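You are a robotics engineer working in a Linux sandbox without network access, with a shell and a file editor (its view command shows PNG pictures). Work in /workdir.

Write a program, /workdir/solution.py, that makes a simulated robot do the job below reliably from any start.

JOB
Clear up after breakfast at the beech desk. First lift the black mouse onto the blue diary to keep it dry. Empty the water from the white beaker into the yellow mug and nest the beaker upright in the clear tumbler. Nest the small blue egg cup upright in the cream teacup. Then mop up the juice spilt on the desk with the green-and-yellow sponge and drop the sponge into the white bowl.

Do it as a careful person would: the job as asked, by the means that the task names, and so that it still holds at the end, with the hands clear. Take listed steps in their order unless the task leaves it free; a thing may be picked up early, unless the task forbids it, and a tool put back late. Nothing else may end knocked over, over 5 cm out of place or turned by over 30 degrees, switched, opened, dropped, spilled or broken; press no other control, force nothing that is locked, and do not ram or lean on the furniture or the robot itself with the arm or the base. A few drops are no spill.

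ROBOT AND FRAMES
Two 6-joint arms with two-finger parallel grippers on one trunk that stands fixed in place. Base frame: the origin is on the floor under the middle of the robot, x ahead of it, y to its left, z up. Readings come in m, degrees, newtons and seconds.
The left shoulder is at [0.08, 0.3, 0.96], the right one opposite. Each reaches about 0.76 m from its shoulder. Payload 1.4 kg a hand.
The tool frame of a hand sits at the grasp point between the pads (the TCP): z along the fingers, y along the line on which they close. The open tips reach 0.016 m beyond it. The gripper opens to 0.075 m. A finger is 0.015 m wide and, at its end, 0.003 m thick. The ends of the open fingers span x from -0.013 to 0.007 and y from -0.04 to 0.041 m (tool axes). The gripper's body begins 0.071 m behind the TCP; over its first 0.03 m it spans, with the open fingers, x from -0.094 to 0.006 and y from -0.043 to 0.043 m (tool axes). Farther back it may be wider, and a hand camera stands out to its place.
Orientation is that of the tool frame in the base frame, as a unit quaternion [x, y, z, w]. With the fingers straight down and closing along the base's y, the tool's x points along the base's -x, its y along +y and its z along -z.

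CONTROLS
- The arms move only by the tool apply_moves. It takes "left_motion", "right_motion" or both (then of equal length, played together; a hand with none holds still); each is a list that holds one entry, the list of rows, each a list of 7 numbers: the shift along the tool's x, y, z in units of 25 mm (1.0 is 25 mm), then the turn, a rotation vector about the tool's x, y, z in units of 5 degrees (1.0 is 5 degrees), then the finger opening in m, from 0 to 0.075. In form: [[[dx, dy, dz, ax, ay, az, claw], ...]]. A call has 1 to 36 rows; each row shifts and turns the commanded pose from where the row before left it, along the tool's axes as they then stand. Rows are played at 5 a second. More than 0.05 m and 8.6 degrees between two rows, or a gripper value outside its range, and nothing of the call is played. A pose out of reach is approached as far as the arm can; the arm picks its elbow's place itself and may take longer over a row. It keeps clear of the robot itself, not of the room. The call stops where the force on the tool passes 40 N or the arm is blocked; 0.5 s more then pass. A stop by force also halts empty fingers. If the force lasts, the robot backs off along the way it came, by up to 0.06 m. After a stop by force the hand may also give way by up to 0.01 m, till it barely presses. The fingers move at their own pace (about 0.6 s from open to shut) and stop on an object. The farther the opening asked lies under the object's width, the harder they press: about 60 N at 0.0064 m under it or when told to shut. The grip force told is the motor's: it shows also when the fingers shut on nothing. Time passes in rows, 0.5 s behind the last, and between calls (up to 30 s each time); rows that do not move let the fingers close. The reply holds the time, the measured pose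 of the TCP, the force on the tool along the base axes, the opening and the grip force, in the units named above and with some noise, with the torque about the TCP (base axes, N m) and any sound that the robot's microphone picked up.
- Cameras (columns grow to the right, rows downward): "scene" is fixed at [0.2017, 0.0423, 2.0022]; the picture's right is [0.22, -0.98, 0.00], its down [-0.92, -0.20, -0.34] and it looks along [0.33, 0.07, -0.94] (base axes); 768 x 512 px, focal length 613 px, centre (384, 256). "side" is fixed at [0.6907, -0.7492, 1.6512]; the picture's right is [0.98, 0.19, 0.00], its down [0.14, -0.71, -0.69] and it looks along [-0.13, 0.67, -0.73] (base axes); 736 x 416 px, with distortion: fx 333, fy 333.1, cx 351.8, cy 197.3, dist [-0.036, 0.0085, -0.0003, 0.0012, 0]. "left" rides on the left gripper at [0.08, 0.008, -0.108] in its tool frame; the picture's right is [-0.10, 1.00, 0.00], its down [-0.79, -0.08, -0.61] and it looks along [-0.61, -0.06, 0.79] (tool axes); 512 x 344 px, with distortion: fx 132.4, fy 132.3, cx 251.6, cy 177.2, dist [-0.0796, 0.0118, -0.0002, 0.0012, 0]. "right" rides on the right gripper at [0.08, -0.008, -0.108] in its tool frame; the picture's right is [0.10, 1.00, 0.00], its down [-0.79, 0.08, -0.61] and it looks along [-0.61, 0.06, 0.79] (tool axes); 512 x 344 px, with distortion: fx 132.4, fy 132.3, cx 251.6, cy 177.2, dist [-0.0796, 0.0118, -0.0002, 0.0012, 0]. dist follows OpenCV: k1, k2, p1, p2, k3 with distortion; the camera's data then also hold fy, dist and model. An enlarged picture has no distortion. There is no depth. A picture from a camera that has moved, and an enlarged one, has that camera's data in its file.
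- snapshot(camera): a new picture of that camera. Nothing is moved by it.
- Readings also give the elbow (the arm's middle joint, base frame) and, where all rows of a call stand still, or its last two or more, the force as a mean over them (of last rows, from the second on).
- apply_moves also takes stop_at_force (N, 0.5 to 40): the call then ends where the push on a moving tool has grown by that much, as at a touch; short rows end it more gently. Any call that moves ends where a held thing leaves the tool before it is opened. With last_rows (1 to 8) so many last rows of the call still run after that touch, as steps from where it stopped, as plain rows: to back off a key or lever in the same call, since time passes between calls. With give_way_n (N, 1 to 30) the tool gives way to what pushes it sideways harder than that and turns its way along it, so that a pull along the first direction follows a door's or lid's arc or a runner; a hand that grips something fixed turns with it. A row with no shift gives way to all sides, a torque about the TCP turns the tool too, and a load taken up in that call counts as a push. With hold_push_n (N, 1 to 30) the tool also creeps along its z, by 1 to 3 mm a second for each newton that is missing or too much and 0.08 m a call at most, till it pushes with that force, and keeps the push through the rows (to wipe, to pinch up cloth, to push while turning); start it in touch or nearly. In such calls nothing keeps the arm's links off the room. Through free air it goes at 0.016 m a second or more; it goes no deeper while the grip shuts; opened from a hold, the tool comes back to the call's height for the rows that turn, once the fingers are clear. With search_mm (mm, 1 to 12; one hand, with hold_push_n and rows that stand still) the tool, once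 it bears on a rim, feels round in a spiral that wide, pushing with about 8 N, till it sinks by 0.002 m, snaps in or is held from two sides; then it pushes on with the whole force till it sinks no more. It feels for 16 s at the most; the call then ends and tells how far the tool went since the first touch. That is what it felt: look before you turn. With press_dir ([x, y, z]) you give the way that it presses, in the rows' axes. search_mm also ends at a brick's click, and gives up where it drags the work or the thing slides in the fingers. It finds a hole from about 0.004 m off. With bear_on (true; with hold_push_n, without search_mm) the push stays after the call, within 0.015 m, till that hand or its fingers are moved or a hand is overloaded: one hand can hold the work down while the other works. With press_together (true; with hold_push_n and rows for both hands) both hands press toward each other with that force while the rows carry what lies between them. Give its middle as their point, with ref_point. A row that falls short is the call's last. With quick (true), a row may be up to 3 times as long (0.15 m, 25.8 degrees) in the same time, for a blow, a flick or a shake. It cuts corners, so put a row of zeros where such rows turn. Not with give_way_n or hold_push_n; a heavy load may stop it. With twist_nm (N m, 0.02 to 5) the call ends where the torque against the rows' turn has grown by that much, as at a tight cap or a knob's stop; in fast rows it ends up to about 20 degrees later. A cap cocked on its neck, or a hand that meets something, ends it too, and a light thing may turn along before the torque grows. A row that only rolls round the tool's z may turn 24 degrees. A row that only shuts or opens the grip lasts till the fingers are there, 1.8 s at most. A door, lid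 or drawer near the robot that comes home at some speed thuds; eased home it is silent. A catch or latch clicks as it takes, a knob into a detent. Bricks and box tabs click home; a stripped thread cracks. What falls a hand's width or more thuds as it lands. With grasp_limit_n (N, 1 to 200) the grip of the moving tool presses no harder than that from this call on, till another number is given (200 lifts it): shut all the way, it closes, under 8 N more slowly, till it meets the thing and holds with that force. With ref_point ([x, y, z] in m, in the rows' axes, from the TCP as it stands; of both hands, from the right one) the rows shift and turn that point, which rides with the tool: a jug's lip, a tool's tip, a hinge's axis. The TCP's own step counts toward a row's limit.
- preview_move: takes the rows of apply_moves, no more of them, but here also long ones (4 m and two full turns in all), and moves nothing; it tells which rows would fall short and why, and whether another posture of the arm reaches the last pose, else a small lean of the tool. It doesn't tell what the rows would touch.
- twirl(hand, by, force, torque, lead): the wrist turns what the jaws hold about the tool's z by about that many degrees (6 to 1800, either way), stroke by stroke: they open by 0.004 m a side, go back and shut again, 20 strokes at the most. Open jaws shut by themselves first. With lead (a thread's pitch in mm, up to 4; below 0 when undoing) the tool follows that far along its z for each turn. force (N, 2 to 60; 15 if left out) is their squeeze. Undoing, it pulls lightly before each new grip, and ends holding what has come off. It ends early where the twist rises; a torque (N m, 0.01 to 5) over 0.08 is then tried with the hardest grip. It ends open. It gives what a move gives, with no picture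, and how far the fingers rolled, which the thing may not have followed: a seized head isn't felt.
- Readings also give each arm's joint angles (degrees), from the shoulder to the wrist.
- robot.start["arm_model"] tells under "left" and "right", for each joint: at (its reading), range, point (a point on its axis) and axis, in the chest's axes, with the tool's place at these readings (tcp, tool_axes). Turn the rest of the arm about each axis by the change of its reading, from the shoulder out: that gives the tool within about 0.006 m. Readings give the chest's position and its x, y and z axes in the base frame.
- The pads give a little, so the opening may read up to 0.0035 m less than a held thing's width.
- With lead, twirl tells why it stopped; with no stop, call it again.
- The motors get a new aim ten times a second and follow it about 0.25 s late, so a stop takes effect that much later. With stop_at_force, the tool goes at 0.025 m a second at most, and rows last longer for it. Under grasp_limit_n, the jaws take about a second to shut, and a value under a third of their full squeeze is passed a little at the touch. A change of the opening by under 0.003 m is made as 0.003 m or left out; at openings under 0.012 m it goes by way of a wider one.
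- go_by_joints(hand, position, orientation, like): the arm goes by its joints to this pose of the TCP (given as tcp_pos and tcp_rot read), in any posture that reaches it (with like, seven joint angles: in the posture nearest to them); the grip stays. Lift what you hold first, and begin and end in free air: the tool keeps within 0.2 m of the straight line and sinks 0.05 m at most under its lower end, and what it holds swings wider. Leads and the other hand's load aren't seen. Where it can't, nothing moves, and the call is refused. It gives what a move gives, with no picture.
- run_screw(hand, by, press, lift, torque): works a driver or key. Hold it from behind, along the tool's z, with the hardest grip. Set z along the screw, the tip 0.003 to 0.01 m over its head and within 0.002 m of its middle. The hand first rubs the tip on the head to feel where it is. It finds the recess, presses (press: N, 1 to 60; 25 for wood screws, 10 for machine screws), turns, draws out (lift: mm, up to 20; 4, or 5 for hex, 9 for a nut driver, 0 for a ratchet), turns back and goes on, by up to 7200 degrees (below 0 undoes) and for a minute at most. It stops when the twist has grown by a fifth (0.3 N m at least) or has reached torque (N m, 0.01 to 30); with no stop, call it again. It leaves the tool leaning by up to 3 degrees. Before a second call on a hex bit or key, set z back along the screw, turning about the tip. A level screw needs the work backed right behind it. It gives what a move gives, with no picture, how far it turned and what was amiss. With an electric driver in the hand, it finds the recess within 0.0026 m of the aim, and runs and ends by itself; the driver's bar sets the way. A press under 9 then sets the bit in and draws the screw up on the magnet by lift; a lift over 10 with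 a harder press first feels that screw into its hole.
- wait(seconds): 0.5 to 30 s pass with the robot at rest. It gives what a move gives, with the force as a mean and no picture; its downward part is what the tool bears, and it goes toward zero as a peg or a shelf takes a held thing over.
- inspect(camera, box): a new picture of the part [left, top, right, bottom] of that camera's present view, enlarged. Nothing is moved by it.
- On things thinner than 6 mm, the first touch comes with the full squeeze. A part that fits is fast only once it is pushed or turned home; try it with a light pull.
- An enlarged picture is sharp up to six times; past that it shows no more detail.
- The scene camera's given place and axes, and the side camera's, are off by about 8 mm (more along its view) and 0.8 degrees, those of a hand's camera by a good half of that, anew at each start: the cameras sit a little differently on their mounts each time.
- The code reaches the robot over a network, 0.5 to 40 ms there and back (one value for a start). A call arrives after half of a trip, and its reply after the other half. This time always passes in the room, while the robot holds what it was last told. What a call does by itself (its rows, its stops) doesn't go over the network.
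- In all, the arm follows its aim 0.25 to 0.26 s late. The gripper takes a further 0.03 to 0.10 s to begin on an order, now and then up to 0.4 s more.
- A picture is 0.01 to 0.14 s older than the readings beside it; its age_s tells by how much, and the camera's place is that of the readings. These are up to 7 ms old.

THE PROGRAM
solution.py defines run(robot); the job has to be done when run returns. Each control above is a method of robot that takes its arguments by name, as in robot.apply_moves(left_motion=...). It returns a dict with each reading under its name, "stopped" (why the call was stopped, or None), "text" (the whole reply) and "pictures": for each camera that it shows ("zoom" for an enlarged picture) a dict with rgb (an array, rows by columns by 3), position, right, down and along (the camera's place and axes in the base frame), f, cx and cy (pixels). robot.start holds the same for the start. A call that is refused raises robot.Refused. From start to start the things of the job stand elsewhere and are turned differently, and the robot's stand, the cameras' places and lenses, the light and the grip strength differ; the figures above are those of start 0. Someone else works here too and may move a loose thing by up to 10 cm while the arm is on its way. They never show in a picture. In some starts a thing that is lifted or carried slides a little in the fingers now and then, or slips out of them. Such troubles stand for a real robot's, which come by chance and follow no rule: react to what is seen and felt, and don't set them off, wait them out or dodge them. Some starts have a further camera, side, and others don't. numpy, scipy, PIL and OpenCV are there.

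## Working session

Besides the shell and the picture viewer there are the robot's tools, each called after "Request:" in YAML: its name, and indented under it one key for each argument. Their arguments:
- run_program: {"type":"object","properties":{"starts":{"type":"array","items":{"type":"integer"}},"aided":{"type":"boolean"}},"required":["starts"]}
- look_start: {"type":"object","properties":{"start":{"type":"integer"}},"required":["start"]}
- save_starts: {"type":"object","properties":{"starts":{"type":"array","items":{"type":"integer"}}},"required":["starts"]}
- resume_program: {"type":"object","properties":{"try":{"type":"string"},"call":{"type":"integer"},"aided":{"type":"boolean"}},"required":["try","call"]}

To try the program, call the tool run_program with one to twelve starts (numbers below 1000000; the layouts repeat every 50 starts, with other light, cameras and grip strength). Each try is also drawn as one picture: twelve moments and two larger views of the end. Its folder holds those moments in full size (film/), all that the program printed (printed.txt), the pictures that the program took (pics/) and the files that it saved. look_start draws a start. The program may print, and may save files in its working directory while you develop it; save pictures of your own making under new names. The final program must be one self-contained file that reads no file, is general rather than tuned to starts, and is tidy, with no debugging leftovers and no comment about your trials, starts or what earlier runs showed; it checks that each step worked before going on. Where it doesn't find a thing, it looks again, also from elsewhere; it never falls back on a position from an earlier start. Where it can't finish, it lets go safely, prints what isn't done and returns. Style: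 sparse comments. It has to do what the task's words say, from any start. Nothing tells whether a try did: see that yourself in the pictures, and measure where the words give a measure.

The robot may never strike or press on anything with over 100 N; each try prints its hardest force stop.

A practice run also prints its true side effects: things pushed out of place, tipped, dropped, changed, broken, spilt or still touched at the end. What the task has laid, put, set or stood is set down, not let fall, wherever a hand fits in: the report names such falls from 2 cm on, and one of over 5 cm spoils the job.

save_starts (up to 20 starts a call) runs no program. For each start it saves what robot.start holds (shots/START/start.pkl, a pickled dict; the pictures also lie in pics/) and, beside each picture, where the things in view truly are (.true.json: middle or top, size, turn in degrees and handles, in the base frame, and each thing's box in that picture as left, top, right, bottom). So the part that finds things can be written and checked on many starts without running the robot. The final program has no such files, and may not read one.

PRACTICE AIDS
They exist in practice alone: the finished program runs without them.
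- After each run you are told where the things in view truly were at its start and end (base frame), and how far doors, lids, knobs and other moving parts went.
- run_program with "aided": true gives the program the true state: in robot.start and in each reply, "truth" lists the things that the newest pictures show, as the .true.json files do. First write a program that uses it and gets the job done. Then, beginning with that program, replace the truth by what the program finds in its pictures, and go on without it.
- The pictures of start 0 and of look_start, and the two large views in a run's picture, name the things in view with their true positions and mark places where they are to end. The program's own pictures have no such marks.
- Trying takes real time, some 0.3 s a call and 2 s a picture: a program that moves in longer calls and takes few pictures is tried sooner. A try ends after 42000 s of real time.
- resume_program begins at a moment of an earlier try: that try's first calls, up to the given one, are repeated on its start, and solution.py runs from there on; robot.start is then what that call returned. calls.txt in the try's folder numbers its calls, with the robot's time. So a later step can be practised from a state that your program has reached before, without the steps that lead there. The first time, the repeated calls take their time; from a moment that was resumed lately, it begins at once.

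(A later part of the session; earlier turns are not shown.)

```bash
cd /workdir; cat src/e_survey.py src/f_hand.py
```

```text
# ---------------------------------------------------------------- the desk from above

AREA = np.array([[0.9, 0.84, DESK], [0.36, -0.84, DESK]])
NAMES = ("diary", "bowl", "teacup", "mug", "tumbler", "beaker", "egg cup", "mouse", "sponge")
CUPS = NAMES[1:7]
CLUTTER_HEIGHT = 0.04
FAR = 0.85


def flattened(view, lift=0.0, pixel=0.001):
    """A view redrawn as if its camera looked straight down on the desk."""
    place = view.p + UP * lift
    f = (place[2] - DESK) / pixel
    size = tuple(np.round((AREA[0] - AREA[1])[1::-1] / pixel).astype(int))
    centre = (AREA[0] - place)[1::-1] / pixel
    rays = view.R.T @ np.array([[0, -1, centre[1]], [-1, 0, centre[0]], [0, 0, -f]])
    warp = np.array([[view.f, 0, view.centre[0]], [0, view.f, view.centre[1]], [0, 0, 1]]) @ rays
    shown = cv2.blur(np.pad(1 - view.hidden[3:-3, 3:-3], 3), (5, 5))
    rgb, shown = (cv2.warpPerspective(image, warp, size, flags=cv2.INTER_LINEAR | cv2.WARP_INVERSE_MAP)
                  for image in (view.raw, shown))
    ahead = rays[2, 0] * np.arange(size[0]) + rays[2, 1] * np.arange(size[1])[:, None] + rays[2, 2] > 0
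    picture = dict(rgb=rgb, f=f, cx=centre[0] + 0.5, cy=centre[1] + 0.5, position=place,
                   right=[0, -1, 0], down=[-1, 0, 0], along=[0, 0, -1])
    return picture, (shown * ahead).astype(np.float32)


def plan_view(views, lift=0.0):
    """Views from one place joined into one that looks straight down; later ones lie on top of the first."""
    joined, shown = flattened(views[0], lift)
    for view in views[1:]:
        picture, weight = flattened(view, lift)
        if weight.sum() > 100:
            rgb, weight = picture["rgb"], weight[..., None]
            gain = (joined["rgb"] * weight).sum((0, 1)) / (rgb * weight).sum((0, 1))
            joined["rgb"] += (np.minimum(rgb * gain, 255) - joined["rgb"]) * weight
    view = View(joined)
    view.hidden[shown < 0.5] = 1
    return view


def peaks(score, count, apart):
    score, found = score.copy(), []
    for _ in range(count):
        _, value, _, at = cv2.minMaxLoc(score)
        found.append((value, at))
        cv2.circle(score, at, apart, -1, -1)
    return found


class Finder:
    """Looks for things in a plan view."""

    STEP = 2

    def __init__(self, view):
        self.view = view
        small = self.shrink(view.rgb)
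        dx, dy = (cv2.Sobel(small, -1, *order) / 4 / (0.5 * norm(small)[..., None] + 40) for order in ((1, 0), (0, 1)))
        strength = (dx * dx + dy * dy).sum(-1) + 0.07 ** 2
        self.edges = (dx * dx - dy * dy).sum(-1) / strength, 2 * (dx * dy).sum(-1) / strength
        self.like = {name: self.shrink(like * (1 - view.hidden)) for name, like in view.like.items()}

    def shrink(self, image):
        return cv2.resize(image, None, fx=1 / self.STEP, fy=1 / self.STEP, interpolation=cv2.INTER_AREA)

    def grid(self, z, extent):
        pixel = self.STEP * (self.view.p[2] - z) / self.view.f
        n = int(extent / pixel) + 1
        down, right = np.mgrid[-n:n + 1, -n:n + 1].astype(np.float32) * pixel
        return -down, -right

    def mean(self, image, kernel):
        return cv2.filter2D(image, -1, kernel.astype(np.float32) / kernel.sum(), borderType=cv2.BORDER_CONSTANT)

    def place(self, at, z, foot):
        return self.view.on_plane((np.array(at) + 0.5) * self.STEP - 0.5, z) * [1, 1, 0] + UP * foot

    def cups(self, name, foot):
        cup = Thing(name, UP * foot)
        x, y = self.grid(cup.top[2], cup.radius + 0.02)
        r = np.hypot(x, y) + 1e-6
        ring = np.exp(-0.5 * ((r - cup.radius + 0.001) / 0.0015) ** 2)
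        kernels = (y * y - x * x) / r ** 2, 2 * x * y / r ** 2
        score = sum(cv2.filter2D(e, -1, (ring * k / ring.sum()).astype(np.float32)) for e, k in zip(self.edges, kernels))
        if name != "tumbler":
            score *= ramp(self.mean(self.like["white"], r < cup.radius - 0.003), 0.0, 0.4)
        if name in ("mug", "egg cup"):
            coloured = ramp(self.mean(self.like[HUE[name]], r < cup.radius + 0.015), -0.01, 0.05)
            # Seen from right above, a cup shows none of its colour.
            score *= np.maximum(coloured, 0.7 * ramp(score, 0.72, 0.84))
        return [(value, Thing(name, self.place(at, cup.top[2], foot))) for value, at in peaks(score, 5, 12) if value > 0.12]

    def blocks(self, name, foot):
        half = PIECES[name][0].max(0)
        z = foot + half[2] * (0.5 if name == "mouse" else 1)
        x, y = self.grid(z, norm(half[:2]) + 0.01)
        scores, yaws = [], np.arange(0, 180, 7.5 if name == "diary" else 15)
        for yaw in yaws:
            c, s, _ = level(yaw)
            a, b = np.abs(c * x + s * y), np.abs(c * y - s * x)
            inner, outer = ((np.hypot if name == "mouse" else np.maximum)(a / (half[0] + m), b / (half[1] + m)) < 1
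                            for m in (0, 0.009))
            kernel = inner / inner.sum() - (outer & ~inner) / (outer & ~inner).sum()
            scores.append(cv2.filter2D(self.like[HUE[name]], -1, kernel.astype(np.float32)))
        best = np.argmax(scores, 0)
        return [(value, Thing(name, self.place(at, z, foot), about(2, yaws[best[at[::-1]]])))
                for value, at in peaks(np.max(scores, 0), 3, 25) if value > 0.2]

    def tries(self, name, foot=DESK):
        return (self.cups if name in CUPS else self.blocks)(name, foot)

    def confirm(self, thing, others=()):
        """Fits the thing to the picture and tells how well it lies there."""
        yaw = 0 if thing.name in CUPS else 0.2
        fit(self.view, [thing, *others], {thing.name: [0.01, 0.01, 0, 0, 0, yaw]}, reaches=(9, 6, 4, 3), only=thing.name)
        share, size = agreement(self.view, [thing, *others], thing.name).get(thing.name, (0, 0))
        return share * min(1, size / 20)

    def find(self, name, others, to_beat=0.0):
        """The likeliest place of a thing that stands on the desk, apart from the others."""
        found = [(self.confirm(thing, others) + 0.3 * value, thing) for value, thing in self.tries(name)
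                 if value > to_beat and all(gap(other, thing.p + UP * 0.01) > 0.012 for other in others)]
        score, thing = max(found, key=lambda pair: pair[0], default=(0, None))
        return thing if score > 0.62 else None

    def guest(self, name, host):
        """How plainly the thing stands on or in its host, and the thing there."""
        for value, thing in self.tries(name, host.p[2] + FLOOR[host.name]) if host else ():
            x, y, _ = np.abs((thing.p - host.p) @ host.R)
            inside = x < 0.08 and y < 0.035 if host.name == "diary" else np.hypot(x, y) < host.radius - 0.6 * thing.radius
            if inside and value > 0.3:
                return value, thing
        return 0.0, None

    def handle(self, cup, things):
        angles = np.arange(0, 360, 4.0)
        points = cup.p + level(angles)[:, None] * (cup.radius + np.linspace(0.008, 0.022, 5))[:, None]
        bodies = self.covered([thing.moved(handle=False) for thing in things], 2)
        like = self.view.like[HUE[cup.name]] * (1 - bodies) + 0.25 * bodies
        score = sum(sample(like, self.view.project(points + UP * cup.height * part)).mean(1) for part in (0.4, 0.6, 0.8))
        beside = np.maximum(np.roll(score, 6), np.roll(score, -6))
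        return float(angles[np.argmax(score + np.roll(score, 1) + np.roll(score, -1) - 2 * beside)])

    def covered(self, things, margin):
        mask = np.zeros_like(self.view.hidden)
        for thing in things:
            for piece in thing.pieces() + thing.handle_piece():
                paint(self.view, mask, piece)
        return cv2.dilate(mask, disc(margin))

    def height_error(self, things):
        """By how much the camera is higher than given, from the sizes of the things."""
        rows = []
        for name, (P, g, offset, plain) in measure(self.view, things, 4).items():
            if name in ("diary", "bowl", "teacup", "mug", "beaker"):
                lever = np.sum(g * (P - P.mean(0)) * [1, 1, 0], 1)
                shifts = np.c_[g[:, :2]] * np.sqrt(plain)[:, None]
                both = np.c_[lever, offset] * np.sqrt(plain)[:, None]
                rows.append(both - shifts @ np.linalg.lstsq(shifts, both, rcond=None)[0])
        lever, offset = np.concatenate(rows + [[[100.0, 0.0]]]).T
        return -float(lever @ offset / (lever @ lever)) * (self.view.p[2] - DESK)

    def front_edge(self):
        """A point of the desk's front edge, and the level direction from it onto the desk."""
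        x, heading = (grid.ravel() for grid in np.meshgrid(np.arange(AREA[1, 0], 0.62, 0.001), np.arange(-10, 10, 0.25)))
        middle, inward = np.c_[x, 0 * x, DESK + 0 * x], level(heading)
        points = middle[:, None] + np.cross(UP, inward)[:, None] * np.linspace(-0.55, 0.6, 24)[:, None]
        step = self.view.like["wood"] * np.log(self.view.rgb[..., 1] + 20)
        inside, beyond = (sample(step, self.view.project(points + inward[:, None] * d)) for d in (0.002, -0.002))
        k = np.argmax((inside - beyond).mean(1))
        return middle[k], inward[k]

    def on_desk(self, edge, margin):
        down, right = np.indices(self.view.hidden.shape)
        return (self.view.on_plane(np.dstack([right, down]), DESK) - edge[0]) @ edge[1] > margin

    def clutter(self, things, edge):
        """Distance from whatever else stands on the desk."""
        other = (self.view.like["wood"] < 0.3) & (self.covered(things, 9) < 0.5) & self.on_desk(edge, 0.03)
        other = cv2.morphologyEx((other & (self.view.hidden < 0.5)).astype(np.uint8), cv2.MORPH_OPEN, disc(5))
        return cv2.distanceTransform(1 - other, cv2.DIST_L2, 5) * (self.view.p[2] - DESK) / self.view.f

    def wet(self, things, edge):
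        """Patches of the desk within a grey line, as a liquid has at its rim: their points, and how like a puddle each is."""
        bare = (self.view.like["wood"] > 0.3) & (self.covered(things, 3) < 0.5) & self.on_desk(edge, 0.002)
        bare = cv2.morphologyEx((bare & (self.view.hidden < 0.5)).astype(np.uint8), cv2.MORPH_CLOSE, disc(1))
        inner = cv2.erode(bare, disc(3)) > 0
        if not inner.any():
            return []
        depth = cv2.GaussianBlur(np.log((self.view.rgb[..., 0] + 4) / (self.view.rgb[..., 2] + 4)), (0, 0), 0.9)
        line = cv2.morphologyEx(depth, cv2.MORPH_BLACKHAT, disc(5)) * inner
        grain = max(np.percentile(line[inner], 85), 0.012)
        count, labels = cv2.connectedComponents(cv2.dilate((line > 1.8 * grain).astype(np.uint8), disc(2)))
        patches = []
        for k in np.flatnonzero(np.bincount(labels[line > 3 * grain], minlength=count)[1:] > 8) + 1:
            hull = cv2.convexHull(cv2.findNonZero((labels == k).astype(np.uint8)))
            patch, likeness = cv2.fillConvexPoly(np.zeros_like(bare), hull, 1), 0.0
            inward = cv2.distanceTransform(patch, cv2.DIST_L2, 3)
            rim, core = inner & (inward > 1) & (inward < 5), inner & (inward > 12)
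            around = inner & (cv2.dilate(patch, np.ones((21, 21))) > patch)
            if rim.any() and core.any() and around.any():
                lined = np.mean(labels[rim] > 0) - 2 * np.mean(labels[core] > 0)
                likeness = lined * ramp(np.median(depth[core]) - np.median(depth[around]), 0.01, 0.05)
            patches.append((self.desk_points(patch), likeness))
        return patches

    def desk_points(self, mask):
        down, right = np.nonzero(mask[::3, ::3])
        return self.view.on_plane(3 * np.c_[right, down], DESK)

    def puddle(self, patches, things):
        """The patch that is most like a puddle, with what things may hide of it."""
        scores = [likeness * min(len(points), 700) * (points[:, 0].mean() < 0.78) for points, likeness in patches]
        if max(scores, default=0) < 100:
            return None
        middle = patches[np.argmax(scores)][0].mean(0)
        points = np.concatenate([points for points, _ in patches if norm(points.mean(0) - middle) < 0.06])
        middle, radius = cv2.minEnclosingCircle(points[:, :2].astype(np.float32))
        hidden = self.desk_points(self.covered(things, 6))
        hidden = hidden[norm(hidden[:, :2] - middle) < radius]
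        for thing in things:
            hidden = hidden[gap(thing, hidden) > 0.008]
        mask = np.zeros_like(self.view.hidden)
        paint(self.view, mask, np.r_[points, hidden])
        return self.desk_points(mask)


class Scene:
    """What stands where."""

    def __init__(self):
        self.things = {}
        self.hosts = {}
        self.view = self.edge = self.clutter = None

    def without(self, name):
        rest = copy.copy(self)
        rest.things = {other: thing for other, thing in self.things.items() if other != name}
        return rest

    def adding(self, thing):
        more = copy.copy(self)
        more.things = {**self.things, thing.name: thing}
        return more

    def clutter_gap(self, points):
        flat = points.reshape(-1, 3) * [1, 1, 0] + UP * DESK
        right, down = np.clip(np.round(self.view.project(flat)), 0, self.view.size - 1).astype(int).T
        return outside(self.clutter[down, right].reshape(points.shape[:-1]) - 0.001, points[..., 2] - DESK - CLUTTER_HEIGHT)

    def gaps(self, points, skip=(), hollow=()):
        """How far the points are from everything but the desk top."""
        least = np.minimum(self.clutter_gap(points), FAR - points[..., 0])
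        for name, thing in self.things.items():
            if name not in skip:
                near = norm(points - thing.p) < thing.radius + thing.height + 0.06
                if near.any():
                    least[near] = np.minimum(least[near], gap(thing, points[near], name in hollow))
        return least

    def desk_gaps(self, points):
        return outside(points[..., 2] - DESK, (self.edge[0] - points) @ self.edge[1])


# ---------------------------------------------------------------- moving a hand

PLAY = np.array([0.24, 0.72, 0.38, 0.3, 0.28, 0.22])
STRETCH_RATE = 0.5
WIDE_BOX, FINGER_BOX = [60, 0, 450, 262], [165, 130, 345, 250]


class Offsets:
    """Kalman filter of how far the hands truly lie from their readings, in the overhead picture's frame.

    The state holds that frame's own shift, turn and stretch, and for each arm the joints' offsets,
    their sag, the tool's offset and a rest that holds only near the last look.
    """

    FRAME = [0.015, 0.015, 0.001, 0.012, 0.003, 0.003, 0.002]
    JOINTS = [0.5, 1.4, 1.6, 2.0, 1.2, 1.4]
    SAG = [1.5, 1.5, 0.4]
    TOOL = [0.0015] * 3 + [0.006] * 3
    REST = [0.002] * 3 + [0.01] * 3

    def __init__(self):
        spreads = np.array(self.FRAME + 2 * (self.JOINTS + self.SAG + self.TOOL + self.REST))
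        self.mean, self.cov = 0 * spreads, np.diag(spreads ** 2)
        self.last = {}

    def block(self, hand):
        first = 7 if hand.name == "left" else 28
        return np.r_[:7, first:first + 21]

    def features(self, hand, q):
        p, R, places, axes = hand.chain.forward(q)
        joints = np.radians(np.concatenate([np.cross(axes, p[..., None, :] - places), axes], -1)).swapaxes(-1, -2)
        H = np.zeros(joints.shape[:-1] + (28,))
        x, y = p[..., 0] - 0.6, p[..., 1]
        H[..., :3, :3] = np.eye(3)
        H[..., 0, 3], H[..., 1, 3], H[..., 5, 3] = -y, x, 1
        H[..., 0, 4], H[..., 1, 5], H[..., 0, 6], H[..., 1, 6] = x, y, y, x
        H[..., 7:13] = joints
        load = np.stack([norm((places[..., 4, :] - hand.chain.base)[..., :2]) - 0.45] * 2 + [norm(R[..., :2, 2]) - 0.6], -1)
        H[..., 13:16] = joints[..., 1:4] * load[..., None, :]
        H[..., :3, 16:19] = H[..., 3:, 19:22] = R
        H[..., 22:] = np.eye(6)
        return H

    def at(self, hand, q):
        return self.features(hand, q) @ self.mean[self.block(hand)]

    def fade(self, hand, q):
        """Forgets the rest as the arm goes elsewhere. Returns the covariance of the offset there."""
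        block = self.block(hand)
        keep, rest = 0.8 * np.exp(-norm(q - self.last.get(hand.name, q)) / 25), block[-6:]
        self.last[hand.name] = q
        self.mean[rest] *= keep
        self.cov[rest] *= keep
        self.cov[:, rest] *= keep
        self.cov[rest, rest] += (1 - keep ** 2) * np.square(self.REST)
        H = self.features(hand, q)
        return H @ self.cov[np.ix_(block, block)] @ H.T

    def learn(self, hand, q, change, left):
        block, H = self.block(hand), self.features(hand, q)
        before = H @ self.cov[np.ix_(block, block)] @ H.T
        gain = self.cov[:, block] @ H.T @ np.linalg.inv(before)
        self.mean += gain @ change
        self.cov += gain @ (left - before) @ gain.T


def between(a, b, t):
    """Poses on the straight way from a to b."""
    t = np.asarray(t)[..., None]
    return a[0] + t * (b[0] - a[0]), a[1] @ turn(t * turn_of(a[1].T @ b[1]))


def way_length(a, b):
    """Length of the way between two poses, a turn counted by the arc of the hand's edge."""
    return float(max(norm(b[0] - a[0]), 0.3 * norm(turn_of(a[1].T @ b[1]))))


def surface_points(name):
    if name in PROFILES:
        profile = [point for part in PROFILES[name] for point in part]
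        radii, heights = np.array(sorted(profile, key=lambda point: point[1])).T
        z = np.linspace(0, heights.max(), 7)
        return lathe(zip(np.interp(z, heights, radii), z), 12)
    piece = PIECES[name][0]
    return piece[np.linspace(0, len(piece) - 1, 67).astype(int)]


class Hand:
    """One arm. Its poses are true ones, as far as the looks have shown, not the motors' readings.

    aim holds the commanded joints, rest where friction leaves them, and bias what the readings show beyond that.
    """

    def __init__(self, robot, name, offsets):
        self.robot, self.name, self.offsets = robot, name, offsets
        self.side = 1 if name == "left" else -1
        self.chain = Chain(robot.start, name)
        self.reading = robot.start
        self.opening = min(self.width, OPEN)
        self.mount = self.held = self.held_width = None
        self.restart()

    def restart(self):
        self.aim = self.rest = self.q
        self.bias, self.gain = np.zeros(6), 1.0

    @property
    def width(self):
        return float(self.reading[self.name + "_width"])

    @property
    def read(self):
        return np.array(self.reading[self.name + "_tcp_pos"]), Rotation.from_quat(self.reading[self.name + "_tcp_rot"]).as_matrix()

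    @property
    def q(self):
        return self.chain.inverse(*self.read)[0]

    @property
    def pose(self):
        (p, R), offset = self.read, self.offsets.at(self, self.q)
        return p + offset[:3], turn(offset[3:]) @ R

    def carried(self, pose=None):
        p, R = pose or self.pose
        return self.held.moved(p + R @ self.held.p, R @ self.held.R)

    def carried_at(self, pose):
        thing = self.carried(pose)
        return thing.p, thing.R

    def outward(self, p):
        return bearing(p - self.chain.base)

    def joints(self, p, R, bias=0.0):
        """Joints that bring the hand to true poses, and the degrees they have to spare."""
        shape = np.broadcast_shapes(p.shape[:-1], R.shape[:-2])
        p, R = np.broadcast_to(p, shape + (3,)).reshape(-1, 3), np.broadcast_to(R, shape + (3, 3)).reshape(-1, 3, 3).copy()
        q, spare = self.chain.inverse(p, R)
        near = spare > -12
        for _ in range(2 if near.any() else 0):
            offset = self.offsets.at(self, q[near]) + bias
            q[near], spare[near] = self.chain.inverse(p[near] - offset[:, :3], turn(-offset[:, 3:]) @ R[near])
        return q.reshape(shape + (6,)), spare.reshape(shape)

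    def room(self, scene, p, R, width, held=None, touch=(), hollow=()):
        """For each pose, how far the fingers, the rest of the hand and its load keep from everything.

        The fingers may touch what is named in touch.
        """
        balls, fingers = hand_points(width, self.side)
        points = p[:, None] + balls[:, :3] @ R.swapaxes(1, 2)
        ends = np.minimum(scene.gaps(points[:, :fingers], touch, hollow), 2 * scene.desk_gaps(points[:, :fingers]))
        body = np.minimum(scene.gaps(points[:, fingers:], (), hollow), scene.desk_gaps(points[:, fingers:]))
        rooms = [(ends - balls[:fingers, 3]).min(1), (body - balls[fingers:, 3]).min(1), np.ones(len(p))]
        if held:
            load = p[:, None] + (surface_points(held.name) @ held.R.T + held.p) @ R.swapaxes(1, 2)
            rooms[2] = np.minimum(scene.gaps(load, touch, hollow), scene.desk_gaps(load)).min(1)
        return np.array(rooms)

    def strain(self, scene, p, R, width, held=None, touch=(), hollow=(), wanted=(0.012, 0.025, 0.012)):
        """The cost of poses: it grows as room or reach gets scarce, and is huge where there is none."""
        shape = np.broadcast_shapes(p.shape[:-1], R.shape[:-2])
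        p, R = np.broadcast_to(p, shape + (3,)).reshape(-1, 3), np.broadcast_to(R, shape + (3, 3)).reshape(-1, 3, 3)
        spare = self.joints(p, R)[1]
        cost = np.where(spare < 0, NO * (1 - spare), 4 * ramp(spare, 7, 0) ** 2)
        ok = spare >= 0
        if ok.any():
            rooms = self.room(scene, p[ok], R[ok], width, held, touch, hollow)
            lack = np.maximum(1 - rooms / np.array(wanted)[:, None], 0)
            cost[ok] += np.sum(np.where(lack > 1, NO * lack, 8 * lack ** 3), 0)
        return cost.reshape(shape)

    def play(self, aims, **options):
        """Commands these joints, one row for each."""
        places, axes = self.chain.forward(np.array([self.aim, *aims]))[:2]
        rows = []
        for a, b in zip(zip(places, axes), zip(places[1:], axes[1:])):
            rotation = turn_of(a[1].T @ b[1])
            count = int(max(norm(b[0] - a[0]) / 0.049, np.degrees(norm(rotation)) / 8.5)) + 1
            for R in between(a, b, np.arange(count) / count)[1]:
                rows.append([*((b[0] - a[0]) @ R / 0.025 / count), *(np.degrees(rotation) / 5 / count), self.opening])
        for first in range(0, len(rows), 36):
            motion = {self.name + "_motion": [np.array(rows[first:first + 36]).tolist()]}
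            self.reading = self.robot.apply_moves(**motion, **options)
            if self.reading["stopped"]:
                self.restart()
                raise Trouble("the %s hand was stopped: %s" % (self.name, self.reading["stopped"]))
        for self.aim in aims:
            self.rest = np.clip(self.rest, self.aim - PLAY, self.aim + PLAY)
        if self.held and self.width < 0.55 * self.held_width:
            raise Trouble("the %s has slipped out" % self.held.name)

    def way(self, poses, speed):
        """Joints, one set for each row, along the poses. It starts and ends gently, and is slow near full stretch."""
        (p, R), offset = self.chain.forward(self.rest)[:2], self.offsets.at(self, self.rest) + self.bias
        poses = [(p + offset[:3], turn(offset[3:]) @ R), *poses]
        legs = [between(a, b, np.arange(1, 21) / 20) for a, b in zip(poses, poses[1:])]
        q = self.joints(*(np.concatenate(part) for part in zip(*legs)), self.bias)[0]
        q = np.r_[[self.rest], np.clip(q, self.chain.low + PLAY, self.chain.high - PLAY)]
        seconds = np.repeat([way_length(a, b) / 20 / speed for a, b in zip(poses, poses[1:])], 20)
        stretch = 1 / np.sin(np.radians(np.maximum(q[:, 2], 15) / 2))
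        clock = np.r_[0, np.cumsum(np.maximum(seconds, np.abs(np.diff(stretch)) / STRETCH_RATE) + 1e-6)] / 0.2
        ease = min(clock[-1], 3)
        count = max(int(np.ceil(clock[-1] + ease)), 3)
        pace = np.minimum(np.minimum(np.arange(1, count + 1), np.arange(count, 0, -1)), ease + 1)
        return np.stack([np.interp(np.cumsum(pace) / pace.sum() * clock[-1], clock, joint) for joint in q.T], 1)

    def move(self, *poses, speed=0.15, pressing=False):
        """Goes through the poses, with the joints' play taken up ahead."""
        lead, before, aims = self.aim - self.rest, self.rest, []
        for q in self.way(poses, speed):
            lead = np.clip(lead + np.clip(8 * (q - before), -PLAY, PLAY), -PLAY, PLAY)
            aims.append(q + lead)
            before = q
        self.play(aims)
        if not pressing:
            (p, R), (read_p, read_R) = self.chain.forward(self.rest)[:2], self.read
            news = np.r_[read_p - p, turn_of(read_R @ R.T)] - self.bias
            self.bias = self.bias + news * (0.8 if norm(news[:3]) > 0.009 else self.gain)
            self.gain = max(self.gain / (1 + self.gain), 0.35)

    def rise(self, height, speed=0.1):
        p, R = self.pose
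        self.move((p + UP * height, R), speed=speed)

    def grip(self, opening, **options):
        """Moves the fingers, with the joints eased so that the hand does not creep meanwhile."""
        self.play([(self.aim + self.rest) / 2, self.rest])
        self.opening, self.gain = float(np.clip(opening, 0, OPEN)), 0.6
        self.play([self.rest] * 2, **options)

    def lowest(self, R, held):
        """How far the hand and its load reach below the TCP."""
        balls = hand_points(OPEN, self.side)[0]
        points = np.r_[balls[:, :3], surface_points(held.name) @ held.R.T + held.p] if held else balls[:, :3]
        return float(np.max(-points @ R[2]))

    def route(self, scene, start, goal, width, held=None, margin=0.02):
        """The cheapest of several ways over the things between two poses, and its cost."""
        best = None
        over_all = DESK + 0.115 + max(self.lowest(start[1], held), self.lowest(goal[1], held))
        for height in (0, *(DESK + np.arange(0.08, 0.27, 0.02))):
            for back in (0, 0.04, 0.09):
                if 0 < height < min(start[0][2], goal[0][2]):
                    continue
                corners = [(p + UP * max(height - p[2], 0) - back * level(self.outward(p)), R) for p, R in (start, goal)]
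                poses = [start, *corners, goal]
                lengths = [way_length(a, b) for a, b in zip(poses, poses[1:])]
                cost = 8 * sum(lengths) + 25 * lengths[1] * ramp(over_all - min(p[2] for p, _ in corners), 0, 0.06)
                if best and cost > best[1]:
                    continue
                legs = [between(a, b, (np.arange(n) + 0.5) / n) for a, b, n in
                        zip(poses, poses[1:], (int(length / 0.02) + 1 for length in lengths)) if way_length(a, b) > 1e-4]
                if legs:
                    p, R = (np.concatenate(part) for part in zip(*legs))
                    cost += 0.4 * self.strain(scene, p, R, width, held, wanted=(margin, margin + 0.01, margin)).sum()
                if not best or cost < best[1]:
                    best = poses[1:], cost
        return best

    def free_route(self, scene, goal, must=False):
        poses, cost = self.route(scene, self.pose, goal, self.width, self.held)
        if cost > NO and not must:
            raise Trouble("no free way for the %s hand" % self.name)
        return poses

    def travel(self, scene, goal, speed, must=False):
        self.move(*self.free_route(scene, goal, must), speed=speed)
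```

```bash
cd /workdir; cat src/g_plan.py
```

```text
# ---------------------------------------------------------------- planning

TIP_HEIGHT = {"mouse": 0.008, "beaker": 0.07, "egg cup": 0.037, "sponge": 0.01}
GRIP_FORCE = {"mouse": 30, "beaker": 30, "egg cup": 20, "sponge": 12}
GRIP_WIDTH = {"mouse": 0.064, "beaker": 0.063, "egg cup": 0.048, "sponge": 0.05}
FLOOR = {"diary": 0.02, "tumbler": 0.012, "teacup": 0.007, "bowl": 0.021, "spot": 0.0}
DROPS = np.r_[0:0.0161:0.002, 0.019, 0.024, 0.03, 0.037]
HOVER = 0.055
TILTS = np.array([0, 15, 30, 45, 60, 75, 90, 106.0])
LIP_SHORT = np.array([0.052, 0.032, 0.02, 0.016, 0.015, 0.014, 0.013, 0.012])
LIP_HIGH = np.array([0.035, 0.05, 0.045, 0.031, 0.022, 0.016, 0.013, 0.012])
LIPS = np.r_[-120:-29:10, 30:121:10]
SOLE = np.array([0.038, 0.013])


def grid(*axes):
    return [a.ravel() for a in np.meshgrid(*axes, indexing="ij")]


def tip_drop(R, width=OPEN):
    """How far the fingers reach below the TCP."""
    balls, fingers = hand_points(width, 1)
    return np.max(balls[:fingers, 3] - R[..., 2, :] @ balls[:fingers, :3].T, -1)


def in_hand(thing, p, R):
    axes = about(2, bearing(np.cross(R[:, 1], UP))) if thing.name in CUPS else thing.R
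    return thing.moved(R.T @ (thing.p - p), R.T @ axes)


def hand_pose(held, p, R):
    """The tool's poses that put the held thing at these poses."""
    axes = R @ held.R.T
    return p - axes @ held.p, axes


def grips(hand, scene, thing):
    """Ways to take a thing from above, the easiest of each lean: cost, place of the TCP, tool axes."""
    if thing.name in CUPS:
        pitch, bank, heading = grid(np.arange(5, 76, 5.0), [0.0], hand.outward(thing.p) + np.arange(-84, 85, 7))
        cost = 0.5 * ((heading - hand.outward(thing.p)) / 60) ** 2
    else:
        slack = (-12, -6, 0, 6, 12) if thing.name == "sponge" else (-5, 0, 5)
        pitch, bank, flip, skew = grid(np.arange(-20, 66, 5.0), np.arange(-15, 16, 5.0), [0, 180], slack)
        heading = thing.yaw + flip + skew
        cost = 4 * (bank / 15) ** 2 + (skew / slack[0]) ** 2
    R = tool(heading, pitch, bank)
    p = thing.p + UP * (tip_drop(R) + TIP_HEIGHT[thing.name] - 0.003 * ramp(np.abs(bank), 0, 10))[:, None]
    cost += ((pitch - (55 if thing.name == "beaker" else 30)) / 20) ** 2
    for lift, weight in ((HOVER, 0.5), (0, 1), (HOVER / 2, 0.5)):
        ok = cost < NO
        cost[ok] += weight * hand.strain(scene, p[ok] + UP * lift, R[ok], OPEN, touch=[thing.name])
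    best = {}
    for k in np.argsort(cost):
        if cost[k] < NO / 2:
            best.setdefault((pitch[k], bank[k]), (float(cost[k]), p[k], R[k]))
    return list(best.values())


def placing(hand, scene, held, host, near=None):
    """The easiest way to stand the held thing on or in its host: cost, and the tool's poses over it and there."""
    spot = host.p + UP * FLOOR[host.name]
    shifts = [0.0]
    if host.name == "diary":
        shifts = np.arange(-0.02, 0.051, 0.01)
    yaw, short, shift = grid(np.arange(0, 360, 6.0), DROPS if host.name in CUPS else [0.0], shifts)
    along = host.R[:, 0] * np.sign(host.R[:, 0] @ scene.edge[1])
    spots = spot + along * shift[:, None]
    p, R = hand_pose(held, spots + UP * short[:, None], about(2, yaw))
    lift = host.top[2] + 0.02 - spot[2] - short
    cost = 6 * (short / 0.015) ** 2 + ((shift - 0.015 * (host.name == "diary")) / 0.04) ** 2
    cost += 0.5 * (wrap(np.degrees(np.arctan2(-R[:, 0, 1], R[:, 1, 1])) - hand.outward(spot)) / 60) ** 2
    if host.name == "diary":
        cost += 6 * np.sin(np.radians(yaw - host.yaw)) ** 2
    if near is not None:
        cost += 20 * norm(R[:, :, 1] - near[:, 1])
    width = GRIP_WIDTH[held.name]
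    cost += 0.5 * hand.strain(scene, p + UP * lift[:, None], R, width, held)
    ok = cost < NO / 2
    if ok.any():
        cost[ok] += hand.strain(scene, p[ok], R[ok], min(width + 0.006, OPEN), hollow=[host.name], wanted=(0.004, 0.02, 1))
    k = np.argmin(cost)
    return float(cost[k]), (p[k] + UP * lift[k], R[k]), (p[k], R[k]), float(short[k])


def pour_poses(held, mug, toward, lip, extra):
    """The tool's poses as the beaker tips toward a heading over a point of its rim, which stays by the mug."""
    toward, lip = np.asarray(toward)[..., None], np.asarray(lip)[..., None]
    R = about(2, toward) @ about(1, TILTS) @ about(2, -lip)
    spot = mug.top - level(toward) * LIP_SHORT[:, None] + UP * (LIP_HIGH + extra)[..., None]
    rim = level(lip) * held.radius + UP * held.height
    return hand_pose(held, spot - (R @ rim[..., None])[..., 0], R)


def pouring(hand, scene, held, mug):
    """The easiest way to empty the held beaker into the mug: cost, and the arguments for pour_poses."""
    toward, lip = grid(np.arange(0, 360, 10.0), LIPS)
    ok = hand.joints(*pour_poses(held, mug, toward, lip, 0))[1].min(1) > 0
    if not ok.any():
        return NO, None
    toward, lip, extras = toward[ok], lip[ok], np.array([0, 0.008, 0.016, 0.026, 0.04, 0.06])
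    costs = np.array([hand.strain(scene, *pour_poses(held, mug, toward, lip, extra), GRIP_WIDTH["beaker"], held,
                                  wanted=(0.012, 0.018, 0.008)) + (extra / np.where(TILTS > 20, 0.025, 0.06)) ** 2
                      for extra in extras])
    total = costs.min(0).mean(1) + costs.min(0).max(1) + 3 * ((np.abs(lip) - 60) / 40) ** 2
    k = np.argmin(total)
    return float(total[k]), (toward[k], lip[k], extras[costs[:, k].argmin(0)])


def best_grip(hand, scene, thing, later, to_beat=NO / 2):
    """The grip that is easiest together with what comes later: cost, place of the TCP, tool axes."""
    best = to_beat, None, None
    others = scene.without(thing.name)
    for cost, p, R in grips(hand, scene, thing):
        if cost < best[0]:
            cost += later(hand, others, in_hand(thing, p, R))
            best = min(best, (cost, p, R), key=lambda grip: grip[0])
    return best


def free_spots(scene, thing, spots, yaws):
    """How far the thing would keep from the others and from the desk's edge at these places."""
    points = spots[:, None] + surface_points(thing.name) @ about(2, yaws).swapaxes(1, 2)
    return np.minimum(scene.gaps(points, [thing.name]).min(1), (spots - scene.edge[0]) @ scene.edge[1] - 0.035)


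def presses(hand, scene, thing, opening):
    """Ways to set the fingertips on top of a thing: their costs, places of the TCP and tool axes."""
    pitch, skew = grid(np.arange(10, 71, 5.0), np.arange(-180, 180, 7.5))
    R = tool(thing.yaw + skew, pitch)
    toe = 0.015 * R[:, :, 2] + 0.003 * R[:, :, 0]
    top = thing.height - (0.004 if thing.name == "mouse" else 0)
    p = thing.p - toe * [1, 1, 0] + UP * (top + tip_drop(R))[:, None]
    sideways = opening / 2 * np.abs(np.cos(np.radians(skew)))
    cost = 2 * hand.strain(scene, p + UP * 0.03, R, opening, touch=[thing.name]) + ((pitch - 30) / 30) ** 2
    cost += 3 * ramp(sideways, 0.012, 0.02) ** 2 + NO * (sideways > 0.02)
    return cost[cost < NO], p[cost < NO], R[cost < NO]


def nudging(hand, scene, thing, later, to_beat):
    """A way to turn and draw a thing, pressed with the fingertips, to where it is easier to take.

    Returns the cost, the opening and the tool's poses.
    """
    others, outward = scene.without(thing.name), hand.outward(thing.p)
    crosswise = wrap(outward - thing.yaw, 180)
    twist, near, aside = grid(np.arange(-75, 76, 15.0), [0, 0.02, 0.04, 0.07], np.arange(-0.06, 0.061, 0.03))
    shift = level(outward + 90) * aside[:, None] - level(outward) * near[:, None]
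    steps = np.linspace(0, 1, 9)
    room = np.array([free_spots(scene, thing, thing.p + shift * t, thing.yaw + twist * t) for t in steps])
    cost = (twist / 60) ** 2 + norm(shift) / 0.05 + 8 * np.maximum(1 - room[1:].min(0) / 0.025, 0) ** 2
    cost[room[1:].min(0) < np.minimum(room[0], 0.012) - 0.002] = NO
    guess = cost + (wrap(crosswise - twist, 180) / 30) ** 2 + norm((thing.p + shift - hand.chain.base)[:, :2]) / 0.02
    options = [(opening, *presses(hand, scene, thing, opening)) for opening in (0.056, 0.03)]

    best = to_beat, None, None
    for k in np.argsort(guess)[:70]:
        turns, then = about(2, twist[k] * steps), None
        for opening, start, p, R in options:
            total = cost[k] + start + (opening < 0.04) * (1 + (twist[k] / 20) ** 2)
            worth = total < best[0]
            if not worth.any():
                continue
            places = thing.p + shift[k] * steps[:, None] + np.einsum("sij,nj->nsi", turns, p[worth] - thing.p)
            axes = turns @ R[worth][:, None]
            total = total[worth] + hand.strain(others, places - UP * 0.006, axes, opening, wanted=(0.016, 0.035, 1)).max(1)
            i = np.argmin(total)
            if total[i] < best[0] and then is None:
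                there = thing.moved(thing.p + shift[k], turns[-1] @ thing.R)
                then = best_grip(hand, others.adding(there), there, later, best[0] - cost[k])[0]
            if then is not None and total[i] + then < best[0]:
                best = total[i] + then, opening, list(zip(places[i], axes[i]))
    return best


def taking(hand, scene, thing, later, may_nudge=True):
    """The easier of a grip and a nudge: the cost, then the grip's pose or else the nudge's opening and poses."""
    cost, p, R = best_grip(hand, scene, thing, later)
    if may_nudge and cost > 7 and thing.name not in CUPS and norm((thing.p - hand.chain.base)[:2]) < 0.8:
        easier, opening, poses = nudging(hand, scene, thing, later, cost - 1)
        if poses:
            return easier, None, (opening, poses)
    return cost, (p, R), None


def parking_spot(hand, scene, held, toward, avoid):
    """A free spot on the desk, near one point and clear of others, where the hand can stand what it holds."""
    x, y = grid(np.arange(0.06, 0.2, 0.015), np.arange(-0.6, 0.6, 0.015))
    spots = scene.edge[0] + scene.edge[1] * x[:, None] + np.cross(UP, scene.edge[1]) * y[:, None]
    room = scene.gaps(spots + UP * 0.015) - held.radius
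    if len(avoid):
        room = np.minimum(room, norm(spots[:, None] - avoid).min(1) - held.radius)
    costs = 30 * norm(spots - toward) + 10 * ramp(room, 0.06, 0.015) ** 2 + NO * (room < 0.015)
    costs += NO * (norm((spots - hand.chain.base)[:, :2]) > 0.64)
    best = NO / 2, None
    for k in np.argsort(costs)[:30]:
        if costs[k] < best[0]:
            spot = Thing("spot", spots[k])
            best = min(best, (costs[k] + placing(hand, scene, held, spot)[0], spot), key=lambda pair: pair[0])
    return best[1]


def lane_strokes(flat, lanes, stops, cost):
    """Covers points lane by lane from one side: the cost, and each stroke's lane and its first and last stop."""
    runs = [(i, run[cost[i, run] <= 3]) for i in range(len(lanes))
            for run in np.split(np.arange(len(stops)), np.flatnonzero(cost[i] > 3))]
    left, total, found = np.ones(len(flat), bool), 0.0, []
    while left.any() and len(found) < 3:
        options, urge = [], np.exp((flat[left, 0].min() - flat[:, 0]) / 0.02)
        for i, run in runs:
            under = left & (np.abs(flat[:, 0] - lanes[i]) < SOLE[0]) & (len(run) > 0)
            if under.any():
                under &= (flat[:, 1] > stops[run[0]] - SOLE[1]) & (flat[:, 1] < stops[run[-1]] + SOLE[1])
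            if under.any():
                ends = np.sort([flat[under, 1].min() + SOLE[1] / 2, flat[under, 1].max() - SOLE[1] / 2])
                ends = np.clip(np.round((ends - stops[0]) / (stops[1] - stops[0])).astype(int), run[0], run[-1])
                effort = cost[i, ends[0]:ends[1] + 1].max() / 3 + ((lanes[i] - flat[:, 0].mean()) / 0.03) ** 2
                options.append((effort - 60 * urge[under].sum() / urge[left].sum(), effort, under, (i, ends)))
        if not options:
            break
        _, effort, under, stroke = min(options, key=lambda option: option[0])
        left, total = left & ~under, total + effort + 1.5
        found.append(stroke)
    return total + 60 * left.mean(), found


def strokes(hand, scene, wet):
    """Strokes across the held sponge's width that cover the wet points: its axes, and its places at their ends."""
    best = NO, None, []
    for yaw in np.arange(0, 360, 15.0):
        R = about(2, yaw)
        flat = (wet @ R)[:, :2]
        lanes, stops = (np.arange(low - 0.8 * half, high + half, 0.005) for low, high, half in zip(flat.min(0), flat.max(0), SOLE))
        places = np.stack(np.broadcast_arrays(lanes[:, None], stops, DESK), -1) @ R.T
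        p, axes = hand_pose(hand.held, places, R)
        if hand.joints(p.mean((0, 1)), axes)[1] < 0:
            continue
        cost = hand.strain(scene, p + UP * 0.02, axes, hand.width, hand.held, wanted=(0.018, 0.025, 0.018))
        cost = np.maximum(cost, hand.strain(scene, p, axes, hand.width, wanted=(0.012, 0.025, 1)))
        cost += 3 * ramp((places - scene.edge[0]) @ scene.edge[1], 0.03, 0) ** 2
        total, found = lane_strokes(flat, lanes, stops, cost)
        total += (wrap(bearing(np.cross(axes[:, 1], UP)) - hand.outward(wet.mean(0))) / 50) ** 2
        ends = [sorted(places[stroke], key=lambda end: end @ scene.edge[1]) for stroke in found]
        best = min(best, (total, R, ends), key=lambda plan: plan[0])
    return best[1:]
```

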